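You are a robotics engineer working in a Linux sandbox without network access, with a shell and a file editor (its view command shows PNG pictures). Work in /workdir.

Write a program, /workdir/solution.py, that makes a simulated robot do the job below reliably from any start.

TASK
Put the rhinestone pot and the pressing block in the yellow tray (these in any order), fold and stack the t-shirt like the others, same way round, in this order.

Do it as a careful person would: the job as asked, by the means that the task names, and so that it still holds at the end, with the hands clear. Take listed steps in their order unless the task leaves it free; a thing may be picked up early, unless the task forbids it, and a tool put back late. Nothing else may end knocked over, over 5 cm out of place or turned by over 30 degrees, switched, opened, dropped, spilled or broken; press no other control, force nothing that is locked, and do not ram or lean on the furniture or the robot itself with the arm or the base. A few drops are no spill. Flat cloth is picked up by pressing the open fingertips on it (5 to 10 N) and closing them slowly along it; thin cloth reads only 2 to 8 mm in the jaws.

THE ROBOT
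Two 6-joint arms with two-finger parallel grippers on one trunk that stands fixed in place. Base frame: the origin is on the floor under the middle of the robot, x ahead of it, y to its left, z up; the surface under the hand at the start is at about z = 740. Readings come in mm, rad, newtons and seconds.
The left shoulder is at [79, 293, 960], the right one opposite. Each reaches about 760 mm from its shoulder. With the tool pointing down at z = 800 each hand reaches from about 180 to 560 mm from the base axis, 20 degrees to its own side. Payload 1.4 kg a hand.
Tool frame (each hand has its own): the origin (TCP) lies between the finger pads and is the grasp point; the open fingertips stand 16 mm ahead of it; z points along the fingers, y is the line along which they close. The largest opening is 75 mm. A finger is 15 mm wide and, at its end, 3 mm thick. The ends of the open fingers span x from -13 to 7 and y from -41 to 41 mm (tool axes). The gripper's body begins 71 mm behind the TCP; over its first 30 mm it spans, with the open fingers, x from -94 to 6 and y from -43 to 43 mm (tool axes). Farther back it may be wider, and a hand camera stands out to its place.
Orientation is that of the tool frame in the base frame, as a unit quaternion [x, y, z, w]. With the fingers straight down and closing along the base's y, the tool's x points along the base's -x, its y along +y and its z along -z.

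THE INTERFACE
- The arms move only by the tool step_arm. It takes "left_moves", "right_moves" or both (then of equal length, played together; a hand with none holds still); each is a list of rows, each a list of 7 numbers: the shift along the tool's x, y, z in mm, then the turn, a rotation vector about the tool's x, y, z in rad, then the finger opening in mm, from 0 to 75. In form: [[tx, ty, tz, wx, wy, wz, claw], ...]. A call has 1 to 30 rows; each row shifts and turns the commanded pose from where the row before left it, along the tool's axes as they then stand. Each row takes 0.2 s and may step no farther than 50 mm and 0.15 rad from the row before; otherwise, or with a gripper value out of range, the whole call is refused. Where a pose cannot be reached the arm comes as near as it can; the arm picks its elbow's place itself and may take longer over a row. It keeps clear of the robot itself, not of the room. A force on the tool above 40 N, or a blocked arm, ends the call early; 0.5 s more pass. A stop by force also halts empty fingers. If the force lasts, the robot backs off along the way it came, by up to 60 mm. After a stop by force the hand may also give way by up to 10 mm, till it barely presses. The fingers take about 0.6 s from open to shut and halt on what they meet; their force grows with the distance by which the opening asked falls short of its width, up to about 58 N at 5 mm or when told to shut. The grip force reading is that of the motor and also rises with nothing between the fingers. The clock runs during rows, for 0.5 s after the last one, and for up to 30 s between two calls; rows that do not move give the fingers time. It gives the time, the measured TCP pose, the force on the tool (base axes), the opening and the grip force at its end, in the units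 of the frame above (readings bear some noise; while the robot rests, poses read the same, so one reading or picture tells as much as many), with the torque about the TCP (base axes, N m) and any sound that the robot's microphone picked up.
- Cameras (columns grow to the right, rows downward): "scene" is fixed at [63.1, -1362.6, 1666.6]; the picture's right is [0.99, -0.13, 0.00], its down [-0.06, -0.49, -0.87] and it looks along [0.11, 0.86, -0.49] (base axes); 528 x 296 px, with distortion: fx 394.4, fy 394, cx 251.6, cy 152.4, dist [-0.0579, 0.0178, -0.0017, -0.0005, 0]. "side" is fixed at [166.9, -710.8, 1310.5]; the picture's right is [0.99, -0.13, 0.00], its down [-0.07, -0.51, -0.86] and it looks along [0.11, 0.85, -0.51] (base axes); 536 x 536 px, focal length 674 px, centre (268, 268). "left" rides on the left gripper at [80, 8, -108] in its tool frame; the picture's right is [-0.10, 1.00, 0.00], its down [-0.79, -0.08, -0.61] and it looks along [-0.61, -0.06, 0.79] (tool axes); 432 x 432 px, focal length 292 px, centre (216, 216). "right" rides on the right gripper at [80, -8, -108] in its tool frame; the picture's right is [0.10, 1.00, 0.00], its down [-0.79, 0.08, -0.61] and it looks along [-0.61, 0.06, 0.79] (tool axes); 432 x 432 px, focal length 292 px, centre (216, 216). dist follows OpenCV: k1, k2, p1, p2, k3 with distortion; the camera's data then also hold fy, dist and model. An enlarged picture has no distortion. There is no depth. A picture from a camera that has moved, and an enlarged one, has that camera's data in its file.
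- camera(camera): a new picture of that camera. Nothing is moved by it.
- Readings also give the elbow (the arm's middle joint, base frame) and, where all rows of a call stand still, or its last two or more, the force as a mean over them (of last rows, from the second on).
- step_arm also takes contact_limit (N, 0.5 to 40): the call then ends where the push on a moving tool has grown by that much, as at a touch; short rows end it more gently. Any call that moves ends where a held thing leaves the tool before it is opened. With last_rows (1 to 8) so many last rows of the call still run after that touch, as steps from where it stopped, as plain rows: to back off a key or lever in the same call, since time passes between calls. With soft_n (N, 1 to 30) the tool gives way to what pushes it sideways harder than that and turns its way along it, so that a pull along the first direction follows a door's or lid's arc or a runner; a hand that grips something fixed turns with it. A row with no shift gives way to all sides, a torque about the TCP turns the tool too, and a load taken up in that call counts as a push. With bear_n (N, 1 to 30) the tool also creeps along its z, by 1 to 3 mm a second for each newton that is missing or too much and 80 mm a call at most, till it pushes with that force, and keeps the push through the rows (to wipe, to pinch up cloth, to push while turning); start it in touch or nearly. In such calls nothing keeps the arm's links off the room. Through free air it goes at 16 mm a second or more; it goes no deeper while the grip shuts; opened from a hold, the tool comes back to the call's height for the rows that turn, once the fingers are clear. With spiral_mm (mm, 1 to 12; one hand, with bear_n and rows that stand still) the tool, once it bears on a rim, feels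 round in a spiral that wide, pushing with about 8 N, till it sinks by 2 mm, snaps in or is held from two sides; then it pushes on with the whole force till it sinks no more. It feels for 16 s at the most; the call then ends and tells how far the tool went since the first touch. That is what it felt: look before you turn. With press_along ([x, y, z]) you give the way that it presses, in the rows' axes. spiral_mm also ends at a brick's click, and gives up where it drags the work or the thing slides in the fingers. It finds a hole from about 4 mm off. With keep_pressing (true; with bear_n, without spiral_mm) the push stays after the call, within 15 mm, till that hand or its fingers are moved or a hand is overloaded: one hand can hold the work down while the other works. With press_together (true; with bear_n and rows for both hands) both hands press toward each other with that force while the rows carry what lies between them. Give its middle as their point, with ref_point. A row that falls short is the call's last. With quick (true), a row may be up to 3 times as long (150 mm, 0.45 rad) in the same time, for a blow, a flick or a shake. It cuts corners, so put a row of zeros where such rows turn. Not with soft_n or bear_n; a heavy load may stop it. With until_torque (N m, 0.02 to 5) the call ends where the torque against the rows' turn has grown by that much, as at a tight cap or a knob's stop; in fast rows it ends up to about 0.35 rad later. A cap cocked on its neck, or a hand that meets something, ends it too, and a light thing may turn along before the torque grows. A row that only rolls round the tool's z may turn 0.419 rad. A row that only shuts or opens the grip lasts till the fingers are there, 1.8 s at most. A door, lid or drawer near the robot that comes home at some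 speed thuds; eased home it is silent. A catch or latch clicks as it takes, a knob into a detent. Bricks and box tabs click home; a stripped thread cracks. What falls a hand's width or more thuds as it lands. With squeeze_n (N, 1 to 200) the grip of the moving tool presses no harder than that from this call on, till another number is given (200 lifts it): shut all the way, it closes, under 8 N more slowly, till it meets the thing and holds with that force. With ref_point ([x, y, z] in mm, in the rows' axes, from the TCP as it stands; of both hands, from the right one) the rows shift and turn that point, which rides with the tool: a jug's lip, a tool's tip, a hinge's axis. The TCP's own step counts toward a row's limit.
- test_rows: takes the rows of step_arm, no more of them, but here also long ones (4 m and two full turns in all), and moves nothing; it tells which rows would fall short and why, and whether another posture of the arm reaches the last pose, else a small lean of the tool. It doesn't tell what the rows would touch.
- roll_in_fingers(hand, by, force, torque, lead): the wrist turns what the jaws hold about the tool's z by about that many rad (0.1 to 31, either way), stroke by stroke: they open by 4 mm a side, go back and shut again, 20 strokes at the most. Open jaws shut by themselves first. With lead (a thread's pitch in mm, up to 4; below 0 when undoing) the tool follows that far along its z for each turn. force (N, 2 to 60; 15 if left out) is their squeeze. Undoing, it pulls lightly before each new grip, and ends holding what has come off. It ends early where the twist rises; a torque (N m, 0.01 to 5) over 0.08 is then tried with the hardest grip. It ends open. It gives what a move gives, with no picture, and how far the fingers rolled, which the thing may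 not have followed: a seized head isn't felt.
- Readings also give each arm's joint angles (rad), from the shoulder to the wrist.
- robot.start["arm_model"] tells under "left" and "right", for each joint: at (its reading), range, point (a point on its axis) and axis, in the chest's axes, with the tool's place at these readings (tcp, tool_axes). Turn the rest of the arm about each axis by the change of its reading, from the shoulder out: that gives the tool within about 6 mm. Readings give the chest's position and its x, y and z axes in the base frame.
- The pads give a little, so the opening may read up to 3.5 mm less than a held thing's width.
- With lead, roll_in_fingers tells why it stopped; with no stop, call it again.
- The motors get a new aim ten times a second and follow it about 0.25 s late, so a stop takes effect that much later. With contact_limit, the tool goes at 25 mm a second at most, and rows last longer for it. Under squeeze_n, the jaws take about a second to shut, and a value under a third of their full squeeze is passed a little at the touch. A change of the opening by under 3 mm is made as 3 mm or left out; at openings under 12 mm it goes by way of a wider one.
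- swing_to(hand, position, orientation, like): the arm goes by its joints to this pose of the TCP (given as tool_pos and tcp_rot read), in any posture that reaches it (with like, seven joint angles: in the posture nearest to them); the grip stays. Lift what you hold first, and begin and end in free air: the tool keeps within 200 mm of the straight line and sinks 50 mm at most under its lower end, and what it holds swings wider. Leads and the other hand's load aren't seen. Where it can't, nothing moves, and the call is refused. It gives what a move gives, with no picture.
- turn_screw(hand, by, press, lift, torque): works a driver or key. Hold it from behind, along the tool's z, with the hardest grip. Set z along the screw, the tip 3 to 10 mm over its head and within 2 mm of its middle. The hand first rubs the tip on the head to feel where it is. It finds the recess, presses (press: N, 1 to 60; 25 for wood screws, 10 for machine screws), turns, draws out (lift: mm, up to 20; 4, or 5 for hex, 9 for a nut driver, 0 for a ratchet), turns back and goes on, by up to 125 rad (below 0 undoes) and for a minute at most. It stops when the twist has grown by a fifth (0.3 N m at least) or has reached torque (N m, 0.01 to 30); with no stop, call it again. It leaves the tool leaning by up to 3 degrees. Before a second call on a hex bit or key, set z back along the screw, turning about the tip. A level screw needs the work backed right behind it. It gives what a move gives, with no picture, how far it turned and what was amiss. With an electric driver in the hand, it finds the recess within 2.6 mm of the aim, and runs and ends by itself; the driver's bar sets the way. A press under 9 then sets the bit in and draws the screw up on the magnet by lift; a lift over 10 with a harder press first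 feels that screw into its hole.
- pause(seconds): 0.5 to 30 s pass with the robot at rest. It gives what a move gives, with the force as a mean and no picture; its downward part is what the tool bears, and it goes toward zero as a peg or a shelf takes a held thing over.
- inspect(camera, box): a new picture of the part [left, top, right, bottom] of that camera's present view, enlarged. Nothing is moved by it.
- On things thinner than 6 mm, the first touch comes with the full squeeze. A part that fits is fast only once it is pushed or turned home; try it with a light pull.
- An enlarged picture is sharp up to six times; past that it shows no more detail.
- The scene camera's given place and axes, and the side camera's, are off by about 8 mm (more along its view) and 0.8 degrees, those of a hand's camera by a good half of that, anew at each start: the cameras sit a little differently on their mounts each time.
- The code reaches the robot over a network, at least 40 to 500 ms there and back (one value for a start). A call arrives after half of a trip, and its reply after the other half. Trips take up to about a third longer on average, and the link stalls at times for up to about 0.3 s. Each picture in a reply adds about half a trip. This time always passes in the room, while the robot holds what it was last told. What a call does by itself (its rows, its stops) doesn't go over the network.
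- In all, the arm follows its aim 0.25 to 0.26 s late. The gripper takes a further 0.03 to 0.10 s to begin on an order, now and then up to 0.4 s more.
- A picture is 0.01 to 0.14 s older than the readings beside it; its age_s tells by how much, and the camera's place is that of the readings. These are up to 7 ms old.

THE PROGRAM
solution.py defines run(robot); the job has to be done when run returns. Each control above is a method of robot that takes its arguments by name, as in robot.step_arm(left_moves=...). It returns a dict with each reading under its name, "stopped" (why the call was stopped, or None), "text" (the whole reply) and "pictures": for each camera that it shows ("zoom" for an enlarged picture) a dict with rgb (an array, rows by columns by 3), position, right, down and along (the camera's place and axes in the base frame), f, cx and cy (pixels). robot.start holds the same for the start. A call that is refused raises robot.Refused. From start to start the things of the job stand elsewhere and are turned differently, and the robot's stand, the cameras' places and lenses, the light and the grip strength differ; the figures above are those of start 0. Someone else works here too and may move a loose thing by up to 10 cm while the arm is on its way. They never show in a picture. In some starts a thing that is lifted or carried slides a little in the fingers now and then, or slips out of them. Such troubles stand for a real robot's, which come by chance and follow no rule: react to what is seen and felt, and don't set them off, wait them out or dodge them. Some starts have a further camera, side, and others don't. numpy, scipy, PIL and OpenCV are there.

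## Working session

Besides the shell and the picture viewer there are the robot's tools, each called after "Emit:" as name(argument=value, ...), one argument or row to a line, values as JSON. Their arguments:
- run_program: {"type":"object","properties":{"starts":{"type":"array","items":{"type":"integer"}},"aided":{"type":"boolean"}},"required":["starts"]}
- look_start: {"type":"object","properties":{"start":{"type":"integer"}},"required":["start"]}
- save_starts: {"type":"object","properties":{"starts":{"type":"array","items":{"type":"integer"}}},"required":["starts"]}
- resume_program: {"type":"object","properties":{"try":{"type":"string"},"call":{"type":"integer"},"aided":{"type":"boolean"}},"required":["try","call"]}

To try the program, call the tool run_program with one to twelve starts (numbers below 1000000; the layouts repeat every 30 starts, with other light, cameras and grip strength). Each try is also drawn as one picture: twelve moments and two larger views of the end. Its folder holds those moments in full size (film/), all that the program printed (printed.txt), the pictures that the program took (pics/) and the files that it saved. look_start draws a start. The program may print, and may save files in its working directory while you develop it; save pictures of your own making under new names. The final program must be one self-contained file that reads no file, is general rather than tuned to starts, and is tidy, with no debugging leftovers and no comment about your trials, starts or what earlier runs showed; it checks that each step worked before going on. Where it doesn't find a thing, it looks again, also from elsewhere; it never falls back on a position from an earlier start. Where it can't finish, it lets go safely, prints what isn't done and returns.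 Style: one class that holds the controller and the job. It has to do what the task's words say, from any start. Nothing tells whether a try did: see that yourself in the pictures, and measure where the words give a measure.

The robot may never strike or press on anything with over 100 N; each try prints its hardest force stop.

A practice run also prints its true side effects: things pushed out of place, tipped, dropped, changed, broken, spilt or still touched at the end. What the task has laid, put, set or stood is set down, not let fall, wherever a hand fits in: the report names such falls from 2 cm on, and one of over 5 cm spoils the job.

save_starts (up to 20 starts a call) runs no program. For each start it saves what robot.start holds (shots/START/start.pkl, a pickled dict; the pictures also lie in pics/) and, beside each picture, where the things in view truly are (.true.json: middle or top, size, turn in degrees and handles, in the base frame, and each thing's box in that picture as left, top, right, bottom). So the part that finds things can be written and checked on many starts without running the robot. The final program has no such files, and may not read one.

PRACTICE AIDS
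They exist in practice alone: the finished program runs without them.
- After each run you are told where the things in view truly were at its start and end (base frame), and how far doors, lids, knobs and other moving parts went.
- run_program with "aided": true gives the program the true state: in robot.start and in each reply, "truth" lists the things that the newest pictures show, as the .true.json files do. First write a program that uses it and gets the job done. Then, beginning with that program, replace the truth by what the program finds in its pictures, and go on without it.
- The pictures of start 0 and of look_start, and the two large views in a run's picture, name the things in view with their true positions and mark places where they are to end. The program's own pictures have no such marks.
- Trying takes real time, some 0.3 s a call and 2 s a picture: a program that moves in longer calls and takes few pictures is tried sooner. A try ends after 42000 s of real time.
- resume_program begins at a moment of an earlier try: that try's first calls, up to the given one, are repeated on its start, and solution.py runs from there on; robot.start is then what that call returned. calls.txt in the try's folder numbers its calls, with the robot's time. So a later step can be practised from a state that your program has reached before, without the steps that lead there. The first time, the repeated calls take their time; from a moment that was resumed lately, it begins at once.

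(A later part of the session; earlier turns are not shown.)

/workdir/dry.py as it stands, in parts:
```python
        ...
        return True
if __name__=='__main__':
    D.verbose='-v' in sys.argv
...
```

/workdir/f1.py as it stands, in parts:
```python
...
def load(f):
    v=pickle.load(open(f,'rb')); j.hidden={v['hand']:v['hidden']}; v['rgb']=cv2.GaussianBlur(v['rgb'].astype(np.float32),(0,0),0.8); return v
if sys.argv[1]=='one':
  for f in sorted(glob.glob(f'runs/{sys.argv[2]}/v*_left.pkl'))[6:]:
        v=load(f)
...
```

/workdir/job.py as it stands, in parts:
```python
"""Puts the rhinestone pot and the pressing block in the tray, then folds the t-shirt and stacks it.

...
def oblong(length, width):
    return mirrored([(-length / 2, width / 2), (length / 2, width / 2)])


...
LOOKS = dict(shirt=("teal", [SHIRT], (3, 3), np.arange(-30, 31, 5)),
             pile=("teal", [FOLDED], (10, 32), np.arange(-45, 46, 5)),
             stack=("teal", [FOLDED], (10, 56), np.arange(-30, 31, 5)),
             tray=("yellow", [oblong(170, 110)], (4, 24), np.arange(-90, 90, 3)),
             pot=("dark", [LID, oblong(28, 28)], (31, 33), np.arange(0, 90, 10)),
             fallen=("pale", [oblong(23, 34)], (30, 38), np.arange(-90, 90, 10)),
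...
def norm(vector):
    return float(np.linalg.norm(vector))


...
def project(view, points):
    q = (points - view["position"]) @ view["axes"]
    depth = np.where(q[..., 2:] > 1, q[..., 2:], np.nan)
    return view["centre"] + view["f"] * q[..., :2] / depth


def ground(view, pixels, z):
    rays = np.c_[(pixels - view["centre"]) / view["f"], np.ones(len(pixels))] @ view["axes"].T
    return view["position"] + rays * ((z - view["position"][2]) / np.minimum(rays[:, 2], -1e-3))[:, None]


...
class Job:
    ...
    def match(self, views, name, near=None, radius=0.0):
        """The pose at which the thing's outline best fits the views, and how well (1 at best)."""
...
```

View /workdir/v.png

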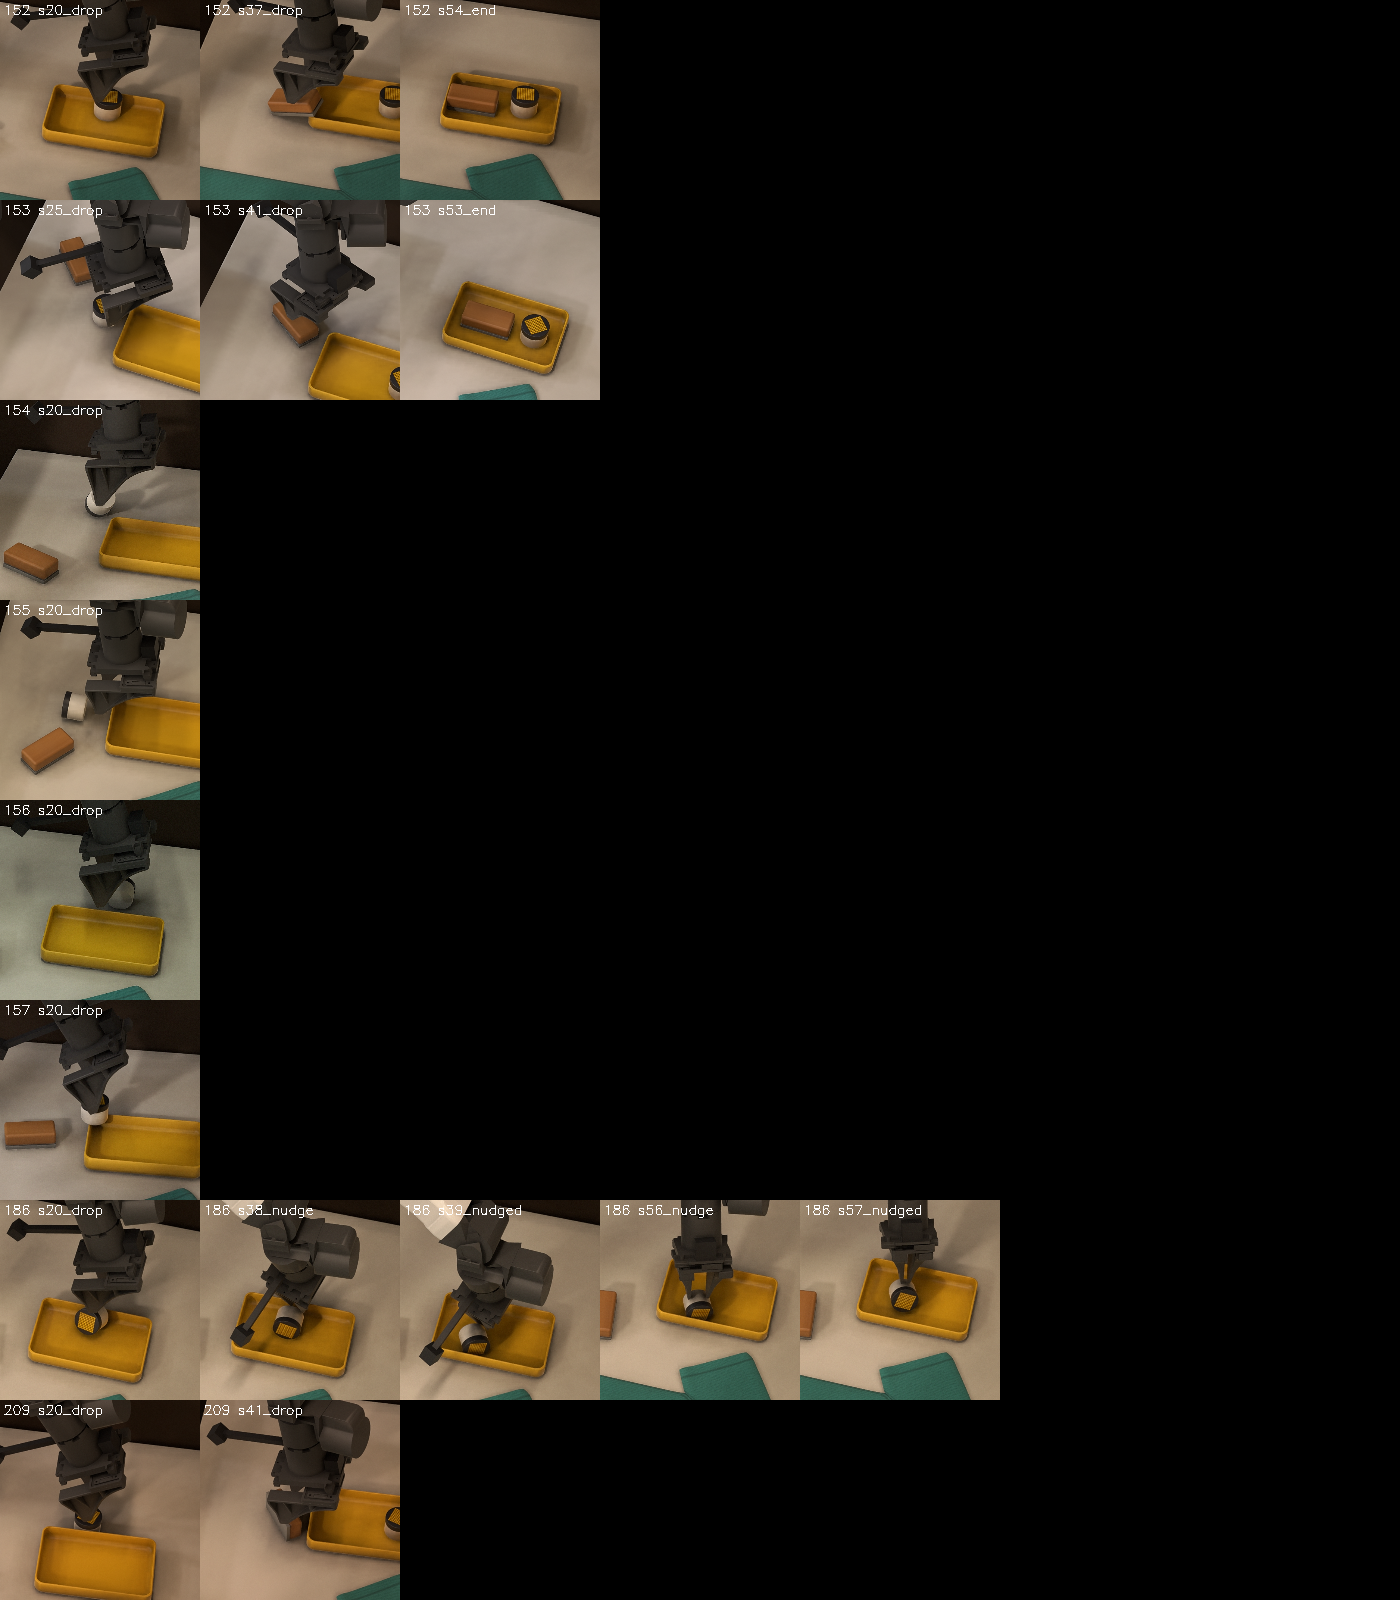

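```bash
cd /workdir && grep -h TROUBLE runs/0[0-2]*/log.txt | sed 's/[0-9.]\+/N/g' | cut -c1-200 | sort | uniq -c | sort -rn | head -20; echo; for f in $(grep -l 'TROUBLE' runs/0[0-2]*/log.txt); do if grep -A1 TROUBLE $f | grep -qE '(move_to_tray|settle|stow|carry_to|put_in) l'; then echo "== $f"; grep -B3 -A1 TROUBLE $f | grep -B4 -E '(move_to_tray|settle|stow) l' | cut -c1-210 | head -12; fi; done; grep -l 'move_to_tray' runs/0[0-2]*/log.txt | wc -l
```

```text
     13    TROUBLE ['left hand out of reach, approached as far as the arm can: row N (row N: joint N at its end (N is at the shoulder); short by N mm and N rad)']
     12    TROUBLE ['stops so far: N, the hardest at N N', 'stopped in row N (right hand): the force on the tool passed its limit at N N (the readings are from after the stop); the commanded pose is now the m
     10    TROUBLE ['stopped in row N (left hand): the held thing left the tool; the commanded pose is now the measured one']
      5    TROUBLE ['left hand out of reach, approached as far as the arm can: row N (row N: the arm would meet the other arm; short by N mm and N rad)']
      5    TROUBLE ["left hand out of reach, approached as far as the arm can: row N (row N: the arm would meet the robot's body; short by N mm and N rad)"]
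      4    TROUBLE ['stopped in row N (right hand): the held thing left the tool; the commanded pose is now the measured one']
      3    TROUBLE ['the left forearm leant on something, up to N N', 'hardest press of base, trunk or arm so far: N N', 'stops so far: N', 'stopped in row N (left hand): the arm was blocked (forearm on somet
      1    TROUBLE ['stops so far: N, the hardest at N N', 'stopped in row N (left hand): the force on the tool passed its limit at N N (the readings are from after the stop); the commanded pose is now the me
      1    TROUBLE ['stops so far: N', 'stopped in row N (left hand): the arm was blocked; the commanded pose is now the measured one']
      1    TROUBLE ['right hand out of reach, approached as far as the arm can: row N (row N: the arm would meet the other arm; short by N mm and N rad)']
      1    TROUBLE ['left hand out of reach, approached as far as the arm can: row N (row N: the arm would meet the other arm; short by N mm and N rad)', 'right hand out of reach, approached as far as the arm
      1    TROUBLE ['left hand out of reach, approached as far as the arm can: row N (row N: joint N at its end (N is at the shoulder); short by N mm and N rad)', 'stops so far: N']
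      1    TROUBLE ["right hand out of reach, approached as far as the arm can: row N (row N: the arm can't take that pose from this posture; short by N mm and N rad)"]
      1    TROUBLE ["left hand out of reach, approached as far as the arm can: row N (row N: the arm can't take that pose from this posture; short by N mm and N rad)"]

== runs/022_start75/log.txt
[160s c127.7] settle l p[362 146 749] err[-2  0  0] ypr[15 10  3] F[-0.2 -0.3  1.2] w63.0 g0.0
[162s c130.9] move_to_tray l p[363 146 749] err[-1  0  0] ypr[15 10  3] F[ 0.1 -0.4  1.1] w35.7 g12.9
[165s c133.2] move_to_tray l p[363 146 790] err[-1  0 -3] ypr[15 10  3] F[-0.2  0.2 -1.5] w35.7 g13.4
   TROUBLE ['stopped in row 7 (left hand): the held thing left the tool; the commanded pose is now the measured one']
[169s c137.3] move_to_tray l p[485 192 796] err[-75 -28   3] ypr[ 6 10  1] F[0.3 0.4 0.3] w0.0 g40.5
== runs/024_start112/log.txt
   match block [254. 192.] 10.0 0.9
[120s c116.2] settle l p[253 195 750] err[-3  1  1] ypr[ 10 -10  -2] F[ 0.3 -0.1  0.5] w63.0 g0.1
[122s c119.5] move_to_tray l p[254 195 750] err[-2  1  1] ypr[ 10 -10  -2] F[ 0.1 -0.2  1.3] w35.7 g14.0
   TROUBLE ['stopped in row 4 (left hand): the held thing left the tool; the commanded pose is now the measured one']
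[126s c123.0] move_to_tray l p[257 193 793] err[ 1 -1  0] ypr[ 10 -10  -2] F[ 0   0  -0.3] w8.0 g0.2
== runs/025_start110/log.txt
[90s c76.8] settle l p[278 132 750] err[0 0 1] ypr[61  5  9] F[ 0  -0.7  1.1] w72.2 g0.1
[93s c80.4] move_to_tray l p[278 133 749] err[ 0  1 -0] ypr[61  5  9] F[-0.1 -0.5  1.6] w40.6 g14.9
[96s c82.5] move_to_tray l p[279 134 790] err[ 1  2 -3] ypr[61  5  9] F[-0.9  0.4 -2.5] w40.6 g14.3
   TROUBLE ['stopped in row 7 (left hand): the held thing left the tool; the commanded pose is now the measured one']
[99s c86.6] move_to_tray l p[402 149 793] err[-124  -17   -0] ypr[29  9  5] F[-0.1 -0.1 -0.7] w0.0 g13.2
== runs/025_start79/log.txt
[82s c66.0] settle l p[383 410 749] err[-1  2  0] ypr[ 0 10  0] F[0.3 0.7 0.4] w69.0 g0.1
[84s c69.2] move_to_tray l p[383 410 748] err[-1  2 -1] ypr[ 0 10  0] F[-0.1 -0.1  1.4] w39.8 g15.6
[87s c70.9] move_to_tray l p[382 408 791] err[-2  0 -2] ypr[ 0 10  0] F[-0.5  0.1 -1.6] w39.8 g15.5
   TROUBLE ['stopped in row 7 (left hand): the held thing left the tool; the commanded pose is now the measured one']
[90s c74.4] move_to_tray l p[465 331 794] err[-51  50   2] ypr[ 2 10  1] F[-0.2  0.3  0.3] w6.0 g0.0
== runs/028_start166/log.txt
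[90s c87.8] settle l p[366 362 750] err[-1  1 -0] ypr[ 0 30  0] F[-0.8 -0.8  0.6] w68.9 g0.1
[93s c91.6] move_to_tray l p[367 360 750] err[-0  0 -0] ypr[ 0 30  0] F[-0.6 -0.2  0.4] w40.2 g15.2
[97s c94.2] move_to_tray l p[367 361 794] err[ 0  1 -1] ypr[ 0 30  0] F[-0.3 -0.1 -1.4] w40.2 g15.0
   TROUBLE ['stopped in row 13 (left hand): the held thing left the tool; the commanded pose is now the measured one']
[103s c100.3] move_to_tray l p[587 285 798] err[-55  21   3] ypr[ 0 30  0] F[ 0.6  0  -1.4] w0.0 g19.3
== runs/028_start175/log.txt
[78s c61.1] settle l p[443 152 747] err[-3  2 -2] ypr[ 0 30  0] F[0.1 0.9 1 ] w70.0 g0.0
[79s c62.4] settle l p[450 149 751] err[1 1 1] ypr[ 0 30  0] F[-1.9  1.9  0.6] w70.0 g0.0
[82s c65.8] move_to_tray l p[449 149 751] err[1 1 1] ypr[ 0 30  0] F[-1   0.6  0.3] w40.5 g15.0
   TROUBLE ['stopped in row 4 (left hand): the held thing left the tool; the commanded pose is now the measured one']
[86s c68.5] move_to_tray l p[448 151 790] err[-1  3 -4] ypr[ 0 30  0] F[-0.7 -0.3 -0.3] w16.7 g0.0
== runs/029_start173/log.txt
   match block [384. 124.] -15.0 0.87
[119s c98.4] settle l p[383 127 749] err[-1  1  0] ypr[-15  10  -2] F[0.2 0.3 0.9] w63.4 g0.0
[122s c101.6] move_to_tray l p[383 128 748] err[-1  2 -1] ypr[-15  10  -2] F[ 0.2 -0   1.8] w35.6 g15.4
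   TROUBLE ['stopped in row 4 (left hand): the held thing left the tool; the commanded pose is now the measured one']
[125s c104.3] move_to_tray l p[383 127 791] err[-1  1 -2] ypr[-15   9  -2] F[ 0.2  0.5 -1.3] w14.8 g0.1
132
```

```bash
cd /workdir && cat > g1.py <<'E'
import pickle,glob,cv2,numpy as np,sys
from job import *
def views(d):
    L=open(d+'/log.txt').read()
    fs=sorted(glob.glob(d+'/v*_left.pkl'),key=lambda f:int(f.split('/')[-1][1:].split('_')[0]))
    return [(int(f.split('/')[-1][1:].split('_')[0]),pickle.load(open(f,'rb'))) for f in fs]
CASES=[('034_start154',20,'rhinestone pot'),('034_start155',20,'rhinestone pot'),('034_start156',20,'rhinestone pot'),('034_start157',20,'rhinestone pot'),('034_start186',20,'rhinestone pot'),('034_start186',66,'rhinestone pot'),('028_start166',20,'rhinestone pot'),('034_start209',41,'pressing block')]
if __name__=='__main__':
    rows=[]
    for d,n0,name in CASES:
        ims=[]
        for n,v in views('runs/'+d):
            T=[t for t in v['truth'] if t['name']==name and 'centre' in t]
            if n<=n0 or not T: continue
            c=np.array(T[0]['centre']); p=project(v,c); r=v['f']*60/norm(c-v['position'])
            if not(20<p[0]<412 and 20<p[1]<330): continue
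            M=np.array([[75/r,0,75-75/r*p[0]],[0,75/r,75-75/r*p[1]]]); im=cv2.warpAffine(v['rgb'][...,::-1].astype(np.float32),M,(150,150),flags=cv2.INTER_CUBIC)
            im=(im*200/np.percentile(im,90)).clip(0,255).astype(np.uint8); cv2.putText(im,f'{d[-3:]} {n}',(2,12),0,.4,(255,0,0)); ims.append(im)
            if len(ims)==1: print(d,T[0])
        ims=ims[:10]; ims+=[np.zeros((150,150,3),np.uint8)]*(10-len(ims)); rows.append(np.hstack(ims))
    cv2.imwrite('v.png',np.vstack(rows))
E
python g1.py | cut -c1-300
```

```text
034_start155 {'name': 'rhinestone pot', 'centre': [396.0, 232.0, 761.0], 'size': [42.0, 42.0, 33.0], 'yaw': 83.0, 'tilt': 88, 'foot_top_z': [733.0, 788.0]}
034_start156 {'name': 'rhinestone pot', 'centre': [600.0, 373.0, 761.0], 'size': [42.0, 42.0, 33.0], 'yaw': -173.0, 'tilt': 88, 'foot_top_z': [734.0, 787.0]}
034_start157 {'name': 'rhinestone pot', 'centre': [509.0, 211.0, 781.0], 'size': [42.0, 42.0, 33.0], 'yaw': 102.0, 'tilt': 0, 'foot_top_z': [764.0, 797.0]}
034_start186 {'name': 'rhinestone pot', 'centre': [579.0, 287.0, 765.0], 'size': [42.0, 42.0, 33.0], 'yaw': 158.0, 'tilt': 88, 'foot_top_z': [740.0, 789.0]}
034_start186 {'name': 'rhinestone pot', 'centre': [575.0, 254.0, 765.0], 'size': [42.0, 42.0, 33.0], 'yaw': -160.0, 'tilt': 88, 'foot_top_z': [735.0, 794.0]}
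028_start166 {'name': 'rhinestone pot', 'centre': [553.0, 294.0, 765.0], 'size': [42.0, 42.0, 33.0], 'yaw': 1.0, 'tilt': 88, 'foot_top_z': [735.0, 795.0]}
034_start209 {'name': 'pressing block', 'centre': [462.0, 162.0, 758.0], 'size': [75.0, 36.0, 26.0], 'yaw': -56.0, 'tilt': 90, 'foot_top_z': [740.0, 776.0]}
```

View /workdir/v.png

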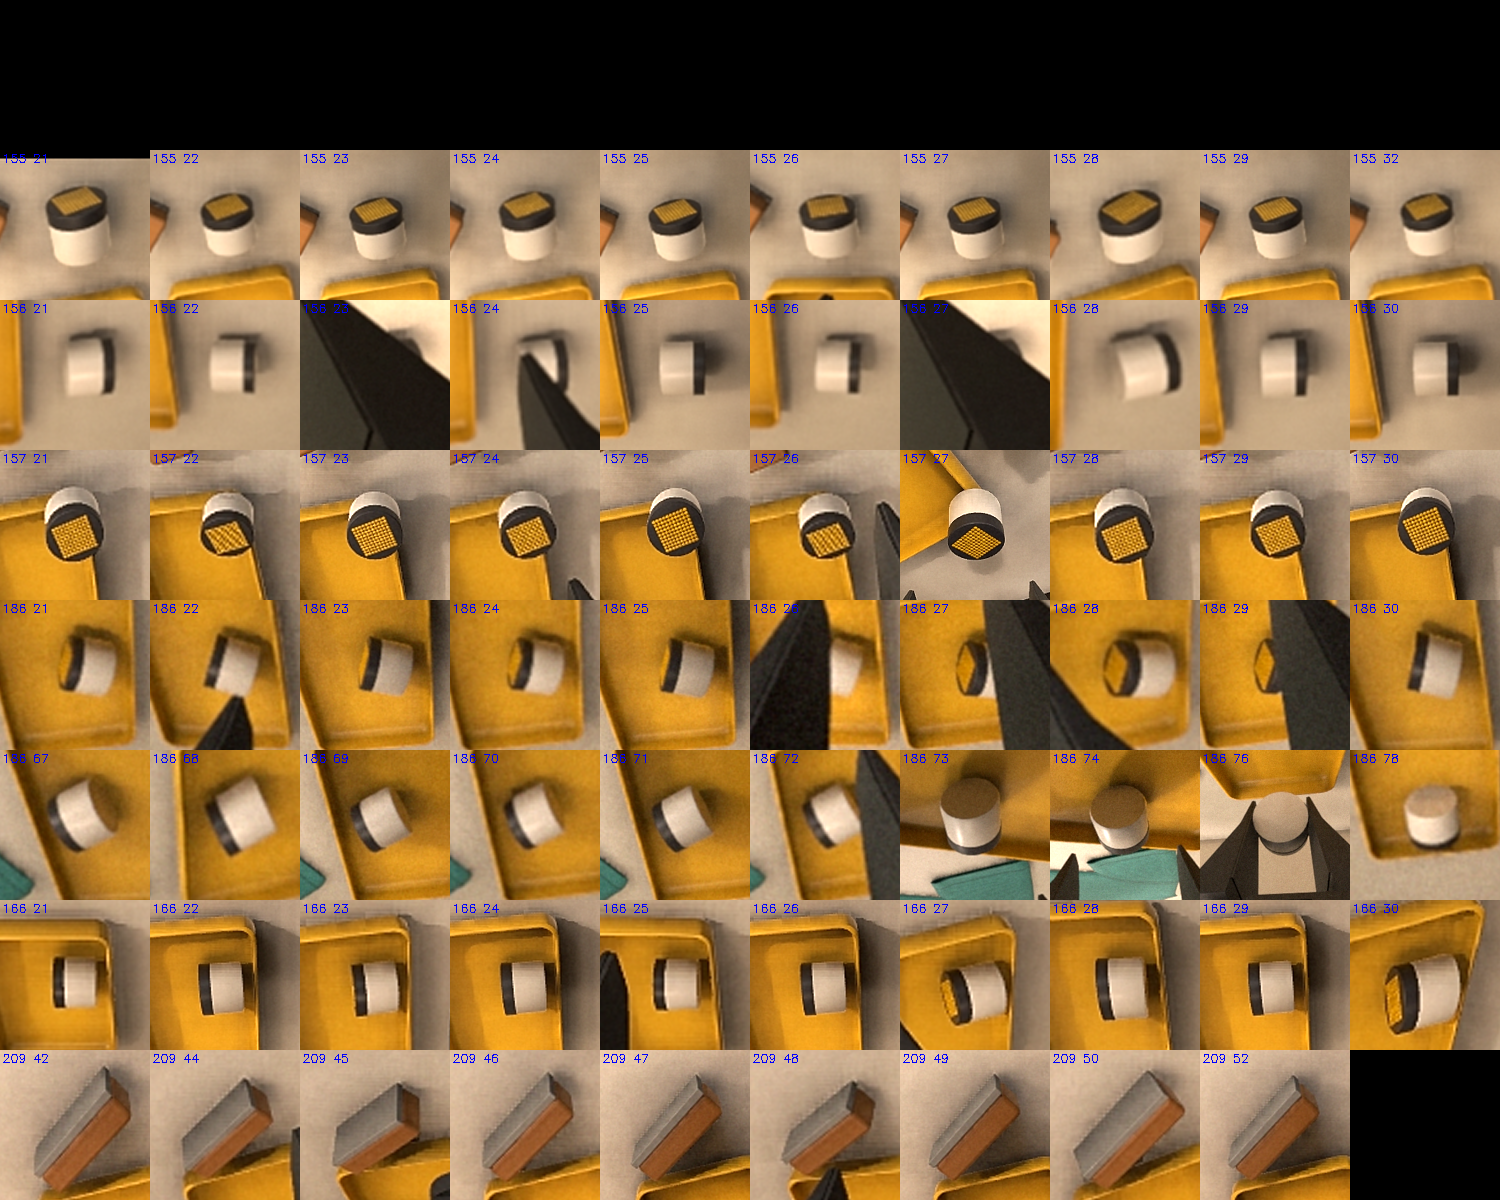

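```bash
cd /workdir && cat > g2.py <<'E'
import sys,pickle,glob,numpy as np,job
from job import *
from g1 import views
J=Job.__new__(Job); J.note=lambda *a:None; J.corner=np.array([880.,520.])
job.LOOKS.update(a=("dark",[oblong(9,32)],(36,40),np.arange(-90,90,10)),b=("dark",[oblong(9,36)],(28,38),np.arange(-90,90,10)),c=("dark",[oblong(10,38)],(22,36),np.arange(-90,90,10)),
  t=("brown",[oblong(75,19)],(24,36),np.arange(-90,90,5)))
names=sys.argv[1].split(','); thing='pressing block' if 't' in names else 'rhinestone pot'
for d,n0 in [('034_start154',20),('034_start155',20),('034_start156',20),('034_start186',20),('034_start186',66),('028_start166',20),('034_start209',41),('034_start152',10),('034_start153',10)]:
    print(d)
    for n,v in [x for x in views('runs/'+d) if x[0]>n0][:10]:
        J.hidden={'left':v['hidden']}; v=dict(v,rgb=cv2.GaussianBlur(v['rgb'].astype(np.float32),(0,0),.8))
        T=[t for t in v['truth'] if t['name']==thing and 'centre' in t]
        mid=ground(v,np.array([[216.,130.]]),740)[0]
        out=f"  {n} "+(f"{T[0]['centre']} y{T[0]['yaw']} t{T[0].get('tilt')}" if T else 'none')
        for k in names:
            p,s=J.match([v],k,mid,260); out+=f" | {k} {s:.2f} d{norm(p[:2]-T[0]['centre'][:2]) if T else -1:.0f} {np.degrees(p[2]):.0f}"
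        print(out)
E
timeout 560 python g2.py a,b,c,pot
```

```text
034_start154
  21 none | a 0.63 d-1 -90 | b 0.62 d-1 -90 | c 0.61 d-1 -90 | pot 0.23 d-1 20
  22 none | a 0.63 d-1 -20 | b 0.62 d-1 60 | c 0.54 d-1 60 | pot 0.34 d-1 80
  23 none | a 0.64 d-1 -90 | b 0.64 d-1 -90 | c 0.62 d-1 -90 | pot 0.31 d-1 80
  24 none | a 0.63 d-1 -90 | b 0.64 d-1 -90 | c 0.63 d-1 -90 | pot 0.27 d-1 50
  25 none | a 0.75 d-1 -20 | b 0.64 d-1 -90 | c 0.56 d-1 60 | pot 0.36 d-1 50
  26 none | a 0.62 d-1 -20 | b 0.61 d-1 -90 | c 0.60 d-1 -90 | pot 0.31 d-1 80
  27 none | a 0.70 d-1 0 | b 0.70 d-1 0 | c 0.59 d-1 20 | pot 0.26 d-1 70
  28 none | a 0.68 d-1 -90 | b 0.68 d-1 -90 | c 0.65 d-1 -90 | pot 0.22 d-1 40
  29 none | a 0.61 d-1 -90 | b 0.59 d-1 -90 | c 0.54 d-1 -90 | pot 0.17 d-1 20
  30 none | a 0.64 d-1 -20 | b 0.61 d-1 60 | c 0.56 d-1 -90 | pot 0.35 d-1 80
034_start155
  21 [396.0, 232.0, 761.0] y83.0 t88 | a 0.68 d90 -90 | b 0.66 d95 -90 | c 0.58 d99 -90 | pot 0.27 d24 20
  22 [396.0, 232.0, 761.0] y83.0 t88 | a 0.75 d97 -40 | b 0.69 d96 -40 | c 0.56 d94 -40 | pot 0.44 d24 20
  23 [396.0, 232.0, 761.0] y83.0 t88 | a 0.75 d92 -40 | b 0.67 d62 -40 | c 0.54 d100 -90 | pot 0.42 d20 20
  24 [396.0, 232.0, 761.0] y83.0 t88 | a 0.70 d97 -40 | b 0.64 d65 -40 | c 0.53 d67 -40 | pot 0.39 d22 20
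  25 [396.0, 232.0, 761.0] y83.0 t88 | a 0.74 d93 -40 | b 0.67 d61 -40 | c 0.53 d102 -90 | pot 0.40 d20 20
  26 [396.0, 232.0, 761.0] y83.0 t88 | a 0.76 d288 -90 | b 0.73 d91 -40 | c 0.63 d90 -40 | pot 0.35 d25 80
  27 [396.0, 232.0, 761.0] y83.0 t88 | a 0.74 d93 -40 | b 0.68 d62 -40 | c 0.55 d188 -90 | pot 0.40 d20 20
  28 [396.0, 232.0, 761.0] y83.0 t88 | a 0.69 d106 -40 | b 0.63 d100 -40 | c 0.51 d97 -40 | pot 0.48 d20 20
  29 [396.0, 232.0, 761.0] y83.0 t88 | a 0.74 d92 -40 | b 0.66 d62 -40 | c 0.54 d100 -90 | pot 0.39 d20 20
  30 [396.0, 232.0, 761.0] y83.0 t88 | a 0.74 d257 -90 | b 0.66 d94 -90 | c 0.57 d119 -90 | pot 0.23 d204 40
034_start156
  21 [600.0, 373.0, 761.0] y-173.0 t88 | a 0.64 d42 -70 | b 0.61 d36 -70 | c 0.56 d32 -80 | pot 0.32 d29 70
  22 [600.0, 373.0, 761.0] y-173.0 t88 | a 0.78 d234 -80 | b 0.68 d234 -80 | c 0.64 d30 80 | pot 0.34 d238 70
  23 [600.0, 373.0, 761.0] y-173.0 t88 | a 0.67 d239 -80 | b 0.58 d236 -80 | c 0.51 d232 -80 | pot 0.35 d242 10
  24 [600.0, 373.0, 761.0] y-173.0 t88 | a 0.66 d236 -80 | b 0.59 d38 -70 | c 0.49 d231 -80 | pot 0.36 d29 10
  25 [600.0, 373.0, 761.0] y-173.0 t88 | a 0.69 d160 -90 | b 0.66 d138 -90 | c 0.64 d24 -90 | pot 0.31 d24 50
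  26 [600.0, 373.0, 761.0] y-173.0 t88 | a 0.77 d237 -80 | b 0.65 d234 -80 | c 0.64 d35 -90 | pot 0.35 d240 70
  27 [600.0, 373.0, 761.0] y-173.0 t88 | a 0.65 d242 -70 | b 0.56 d234 -80 | c 0.50 d231 -80 | pot 0.35 d242 70
  28 [600.0, 373.0, 761.0] y-173.0 t88 | a 0.68 d264 0 | b 0.52 d262 0 | c 0.31 d261 0 | pot 0.26 d250 40
  29 [600.0, 373.0, 761.0] y-173.0 t88 | a 0.71 d165 -90 | b 0.64 d30 -90 | c 0.65 d28 -90 | pot 0.33 d26 50
  30 [600.0, 373.0, 761.0] y-173.0 t88 | a 0.70 d134 -90 | b 0.66 d27 -90 | c 0.63 d26 -90 | pot 0.28 d23 50
034_start186
  21 [579.0, 287.0, 765.0] y158.0 t88 | a 0.71 d13 70 | b 0.64 d27 80 | c 0.62 d21 80 | pot 0.34 d27 20
  22 [579.0, 287.0, 765.0] y158.0 t88 | a 0.76 d184 -80 | b 0.70 d180 -80 | c 0.62 d23 60 | pot 0.46 d30 80
  23 [579.0, 287.0, 765.0] y158.0 t88 | a 0.77 d15 70 | b 0.75 d15 70 | c 0.64 d72 -90 | pot 0.42 d25 80
  24 [579.0, 287.0, 765.0] y158.0 t88 | a 0.72 d15 70 | b 0.63 d29 80 | c 0.61 d19 80 | pot 0.35 d27 20
  25 [579.0, 287.0, 765.0] y158.0 t88 | a 0.79 d11 70 | b 0.75 d15 70 | c 0.65 d78 -90 | pot 0.41 d24 80
  26 [579.0, 287.0, 765.0] y158.0 t88 | a 0.75 d185 -80 | b 0.68 d182 -80 | c 0.61 d92 -80 | pot 0.33 d183 70
  27 [579.0, 287.0, 765.0] y158.0 t88 | a 0.70 d185 -70 | b 0.60 d71 -90 | c 0.54 d71 -90 | pot 0.32 d182 70
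  28 [579.0, 287.0, 765.0] y158.0 t88 | a 0.66 d11 80 | b 0.68 d27 -90 | c 0.63 d21 -80 | pot 0.28 d187 40
  29 [579.0, 287.0, 765.0] y158.0 t88 | a 0.65 d67 -90 | b 0.60 d69 -90 | c 0.54 d70 -90 | pot 0.31 d184 10
  30 [579.0, 287.0, 765.0] y158.0 t88 | a 0.72 d85 -90 | b 0.74 d17 70 | c 0.61 d21 60 | pot 0.45 d25 80
034_start186
  67 [575.0, 254.0, 765.0] y-160.0 t88 | a 0.69 d55 -90 | b 0.65 d56 -90 | c 0.64 d19 -90 | pot 0.23 d28 40
  68 [575.0, 254.0, 765.0] y-160.0 t88 | a 0.61 d5 -70 | b 0.57 d5 -70 | c 0.48 d19 -50 | pot 0.37 d24 20
  69 [575.0, 254.0, 765.0] y-160.0 t88 | a 0.69 d57 -90 | b 0.63 d57 -90 | c 0.55 d25 -90 | pot 0.23 d26 0
  70 [575.0, 254.0, 765.0] y-160.0 t88 | a 0.66 d178 -70 | b 0.56 d53 -90 | c 0.48 d54 -90 | pot 0.35 d172 10
  71 [575.0, 254.0, 765.0] y-160.0 t88 | a 0.68 d57 -90 | b 0.59 d59 -90 | c 0.53 d22 -90 | pot 0.24 d8 20
  72 [575.0, 254.0, 765.0] y-160.0 t88 | a 0.60 d307 0 | b 0.58 d307 0 | c 0.54 d310 0 | pot 0.30 d172 10
  73 [575.0, 254.0, 765.0] y-160.0 t88 | a 0.59 d53 -90 | b 0.56 d133 0 | c 0.43 d136 0 | pot 0.32 d5 50
  74 [575.0, 254.0, 765.0] y-160.0 t88 | a 0.34 d63 10 | b 0.32 d79 -10 | c 0.31 d92 0 | pot 0.24 d14 50
  76 [634.0, 272.0, 810.0] y-91.0 t88 | a 0.71 d69 -80 | b 0.71 d78 70 | c 0.65 d81 -80 | pot 0.28 d94 20
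  78 [632.0, 271.0, 765.0] y-91.0 t88 | a 0.64 d123 -90 | b 0.60 d39 -90 | c 0.57 d39 -90 | pot 0.25 d7 50
028_start166
  21 [553.0, 294.0, 765.0] y1.0 t88 | a 0.73 d13 -90 | b 0.71 d332 -50 | c 0.66 d332 -50 | pot 0.33 d12 80
  22 [553.0, 294.0, 765.0] y1.0 t88 | a 0.82 d18 -90 | b 0.78 d18 -90 | c 0.68 d37 -90 | pot 0.35 d1 80
  23 [553.0, 294.0, 765.0] y1.0 t88 | a 0.79 d17 -90 | b 0.78 d17 -90 | c 0.70 d17 -90 | pot 0.38 d4 10
  24 [553.0, 294.0, 765.0] y1.0 t88 | a 0.81 d17 -90 | b 0.79 d15 -90 | c 0.68 d17 -90 | pot 0.33 d2 80
  25 [553.0, 294.0, 765.0] y1.0 t88 | a 0.70 d157 -90 | b 0.64 d154 -90 | c 0.55 d153 -90 | pot 0.40 d9 80
  26 [553.0, 294.0, 765.0] y1.0 t88 | a 0.80 d17 -90 | b 0.79 d15 -90 | c 0.68 d17 -90 | pot 0.36 d2 80
  27 [553.0, 294.0, 765.0] y1.0 t88 | a 0.75 d19 -90 | b 0.70 d19 -90 | c 0.64 d18 -80 | pot 0.28 d1 40
  28 [553.0, 294.0, 765.0] y1.0 t88 | a 0.73 d17 -90 | b 0.70 d17 -90 | c 0.55 d17 -90 | pot 0.38 d2 80
  29 [553.0, 294.0, 765.0] y1.0 t88 | a 0.82 d18 -90 | b 0.79 d17 -90 | c 0.67 d19 -90 | pot 0.36 d1 80
  30 [553.0, 294.0, 765.0] y1.0 t88 | a 0.74 d16 -90 | b 0.70 d12 -70 | c 0.64 d12 -80 | pot 0.30 d4 40
034_start209
  42 [636.0, 169.0, 761.0] y70.0 t0 | a 0.64 d120 -90 | b 0.63 d114 -90 | c 0.56 d111 -90 | pot 0.53 d14 60
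  43 [636.0, 169.0, 761.0] y70.0 t0 | a 0.68 d124 -90 | b 0.66 d118 -90 | c 0.60 d117 -90 | pot 0.61 d6 70
  44 [636.0, 169.0, 761.0] y70.0 t0 | a 0.68 d154 30 | b 0.63 d150 20 | c 0.55 d49 -90 | pot 0.31 d35 80
  45 [636.0, 169.0, 761.0] y70.0 t0 | a 0.71 d218 80 | b 0.70 d430 -50 | c 0.67 d432 -50 | pot 0.27 d442 0
  46 [636.0, 169.0, 761.0] y70.0 t0 | a 0.65 d148 0 | b 0.60 d146 0 | c 0.55 d47 -90 | pot 0.60 d10 70
  47 [636.0, 169.0, 761.0] y70.0 t0 | a 0.69 d45 -90 | b 0.63 d45 -90 | c 0.60 d150 30 | pot 0.61 d10 70
  48 [636.0, 169.0, 761.0] y70.0 t0 | a 0.71 d423 -90 | b 0.69 d347 -90 | c 0.58 d123 -90 | pot 0.46 d10 70
  49 [636.0, 169.0, 761.0] y70.0 t0 | a 0.70 d47 -90 | b 0.67 d120 -90 | c 0.58 d118 -90 | pot 0.61 d9 70
  50 [636.0, 169.0, 761.0] y70.0 t0 | a 0.72 d150 20 | b 0.62 d148 20 | c 0.39 d144 30 | pot 0.22 d132 70
  51 [636.0, 169.0, 761.0] y70.0 t0 | a 0.72 d121 -90 | b 0.70 d270 -90 | c 0.60 d116 -90 | pot 0.57 d9 60
034_start152
  11 [457.0, 309.0, 756.0] y-174.0 t0 | a 0.67 d157 50 | b 0.67 d157 50 | c 0.68 d156 50 | pot 0.69 d13 10
  12 [457.0, 309.0, 756.0] y-174.0 t0 | a 0.61 d76 -90 | b 0.58 d111 -90 | c 0.60 d111 -90 | pot 0.20 d75 80
  13 [457.0, 309.0, 756.0] y-174.0 t0 | a 0.66 d156 50 | b 0.67 d156 50 | c 0.67 d155 50 | pot 0.71 d11 10
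  14 [457.0, 309.0, 756.0] y-174.0 t0 | a 0.70 d169 -90 | b 0.56 d115 -90 | c 0.55 d137 -90 | pot 0.66 d9 10
  15 [457.0, 309.0, 756.0] y-174.0 t0 | a 0.67 d155 50 | b 0.67 d156 50 | c 0.68 d155 50 | pot 0.71 d11 10
  16 [457.0, 309.0, 756.0] y-174.0 t0 | a 0.71 d158 50 | b 0.71 d158 60 | c 0.72 d156 60 | pot 0.69 d13 10
  17 [457.0, 309.0, 756.0] y-174.0 t0 | a 0.58 d31 0 | b 0.49 d127 -90 | c 0.41 d130 -90 | pot 0.64 d7 10
  18 [457.0, 309.0, 756.0] y-174.0 t0 | a 0.63 d33 0 | b 0.45 d27 -90 | c 0.36 d24 -90 | pot 0.63 d9 10
  21 [588.0, 245.0, 761.0] y-174.0 t0 | a 0.60 d107 -90 | b 0.58 d103 -90 | c 0.55 d101 -90 | pot 0.52 d6 10
  22 [588.0, 245.0, 761.0] y-174.0 t0 | a 0.74 d281 -90 | b 0.64 d217 50 | c 0.67 d220 60 | pot 0.49 d5 10
034_start153
  11 [350.0, 287.0, 756.0] y-122.0 t0 | a 0.63 d52 -90 | b 0.60 d58 -90 | c 0.56 d166 -90 | pot 0.71 d21 60
  12 [350.0, 287.0, 756.0] y-122.0 t0 | a 0.62 d170 -90 | b 0.60 d170 -90 | c 0.51 d172 -80 | pot 0.21 d59 10
  13 [350.0, 287.0, 756.0] y-122.0 t0 | a 0.63 d168 -90 | b 0.63 d168 -90 | c 0.59 d168 -90 | pot 0.76 d19 60
  14 [350.0, 287.0, 756.0] y-122.0 t0 | a 0.63 d166 -90 | b 0.63 d166 -90 | c 0.59 d166 -90 | pot 0.73 d19 60
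  15 [350.0, 287.0, 756.0] y-122.0 t0 | a 0.58 d41 -20 | b 0.51 d120 -90 | c 0.46 d123 -90 | pot 0.67 d19 60
  16 [350.0, 287.0, 756.0] y-122.0 t0 | a 0.66 d152 -90 | b 0.62 d156 -90 | c 0.55 d158 -90 | pot 0.69 d19 60
  17 [277.0, 329.0, 757.0] y-123.0 t0 | a 0.67 d216 -90 | b 0.55 d221 -90 | c 0.45 d224 -90 | pot 0.40 d19 60
  18 [277.0, 329.0, 757.0] y-123.0 t0 | a 0.64 d131 -90 | b 0.61 d243 -90 | c 0.57 d243 -80 | pot 0.22 d131 10
  19 [277.0, 329.0, 757.0] y-123.0 t0 | a 0.64 d241 -90 | b 0.60 d241 -90 | c 0.55 d243 -80 | pot 0.77 d22 60
  20 [277.0, 329.0, 757.0] y-123.0 t0 | a 0.64 d229 -90 | b 0.60 d231 -90 | c 0.57 d233 -90 | pot 0.72 d20 60
```

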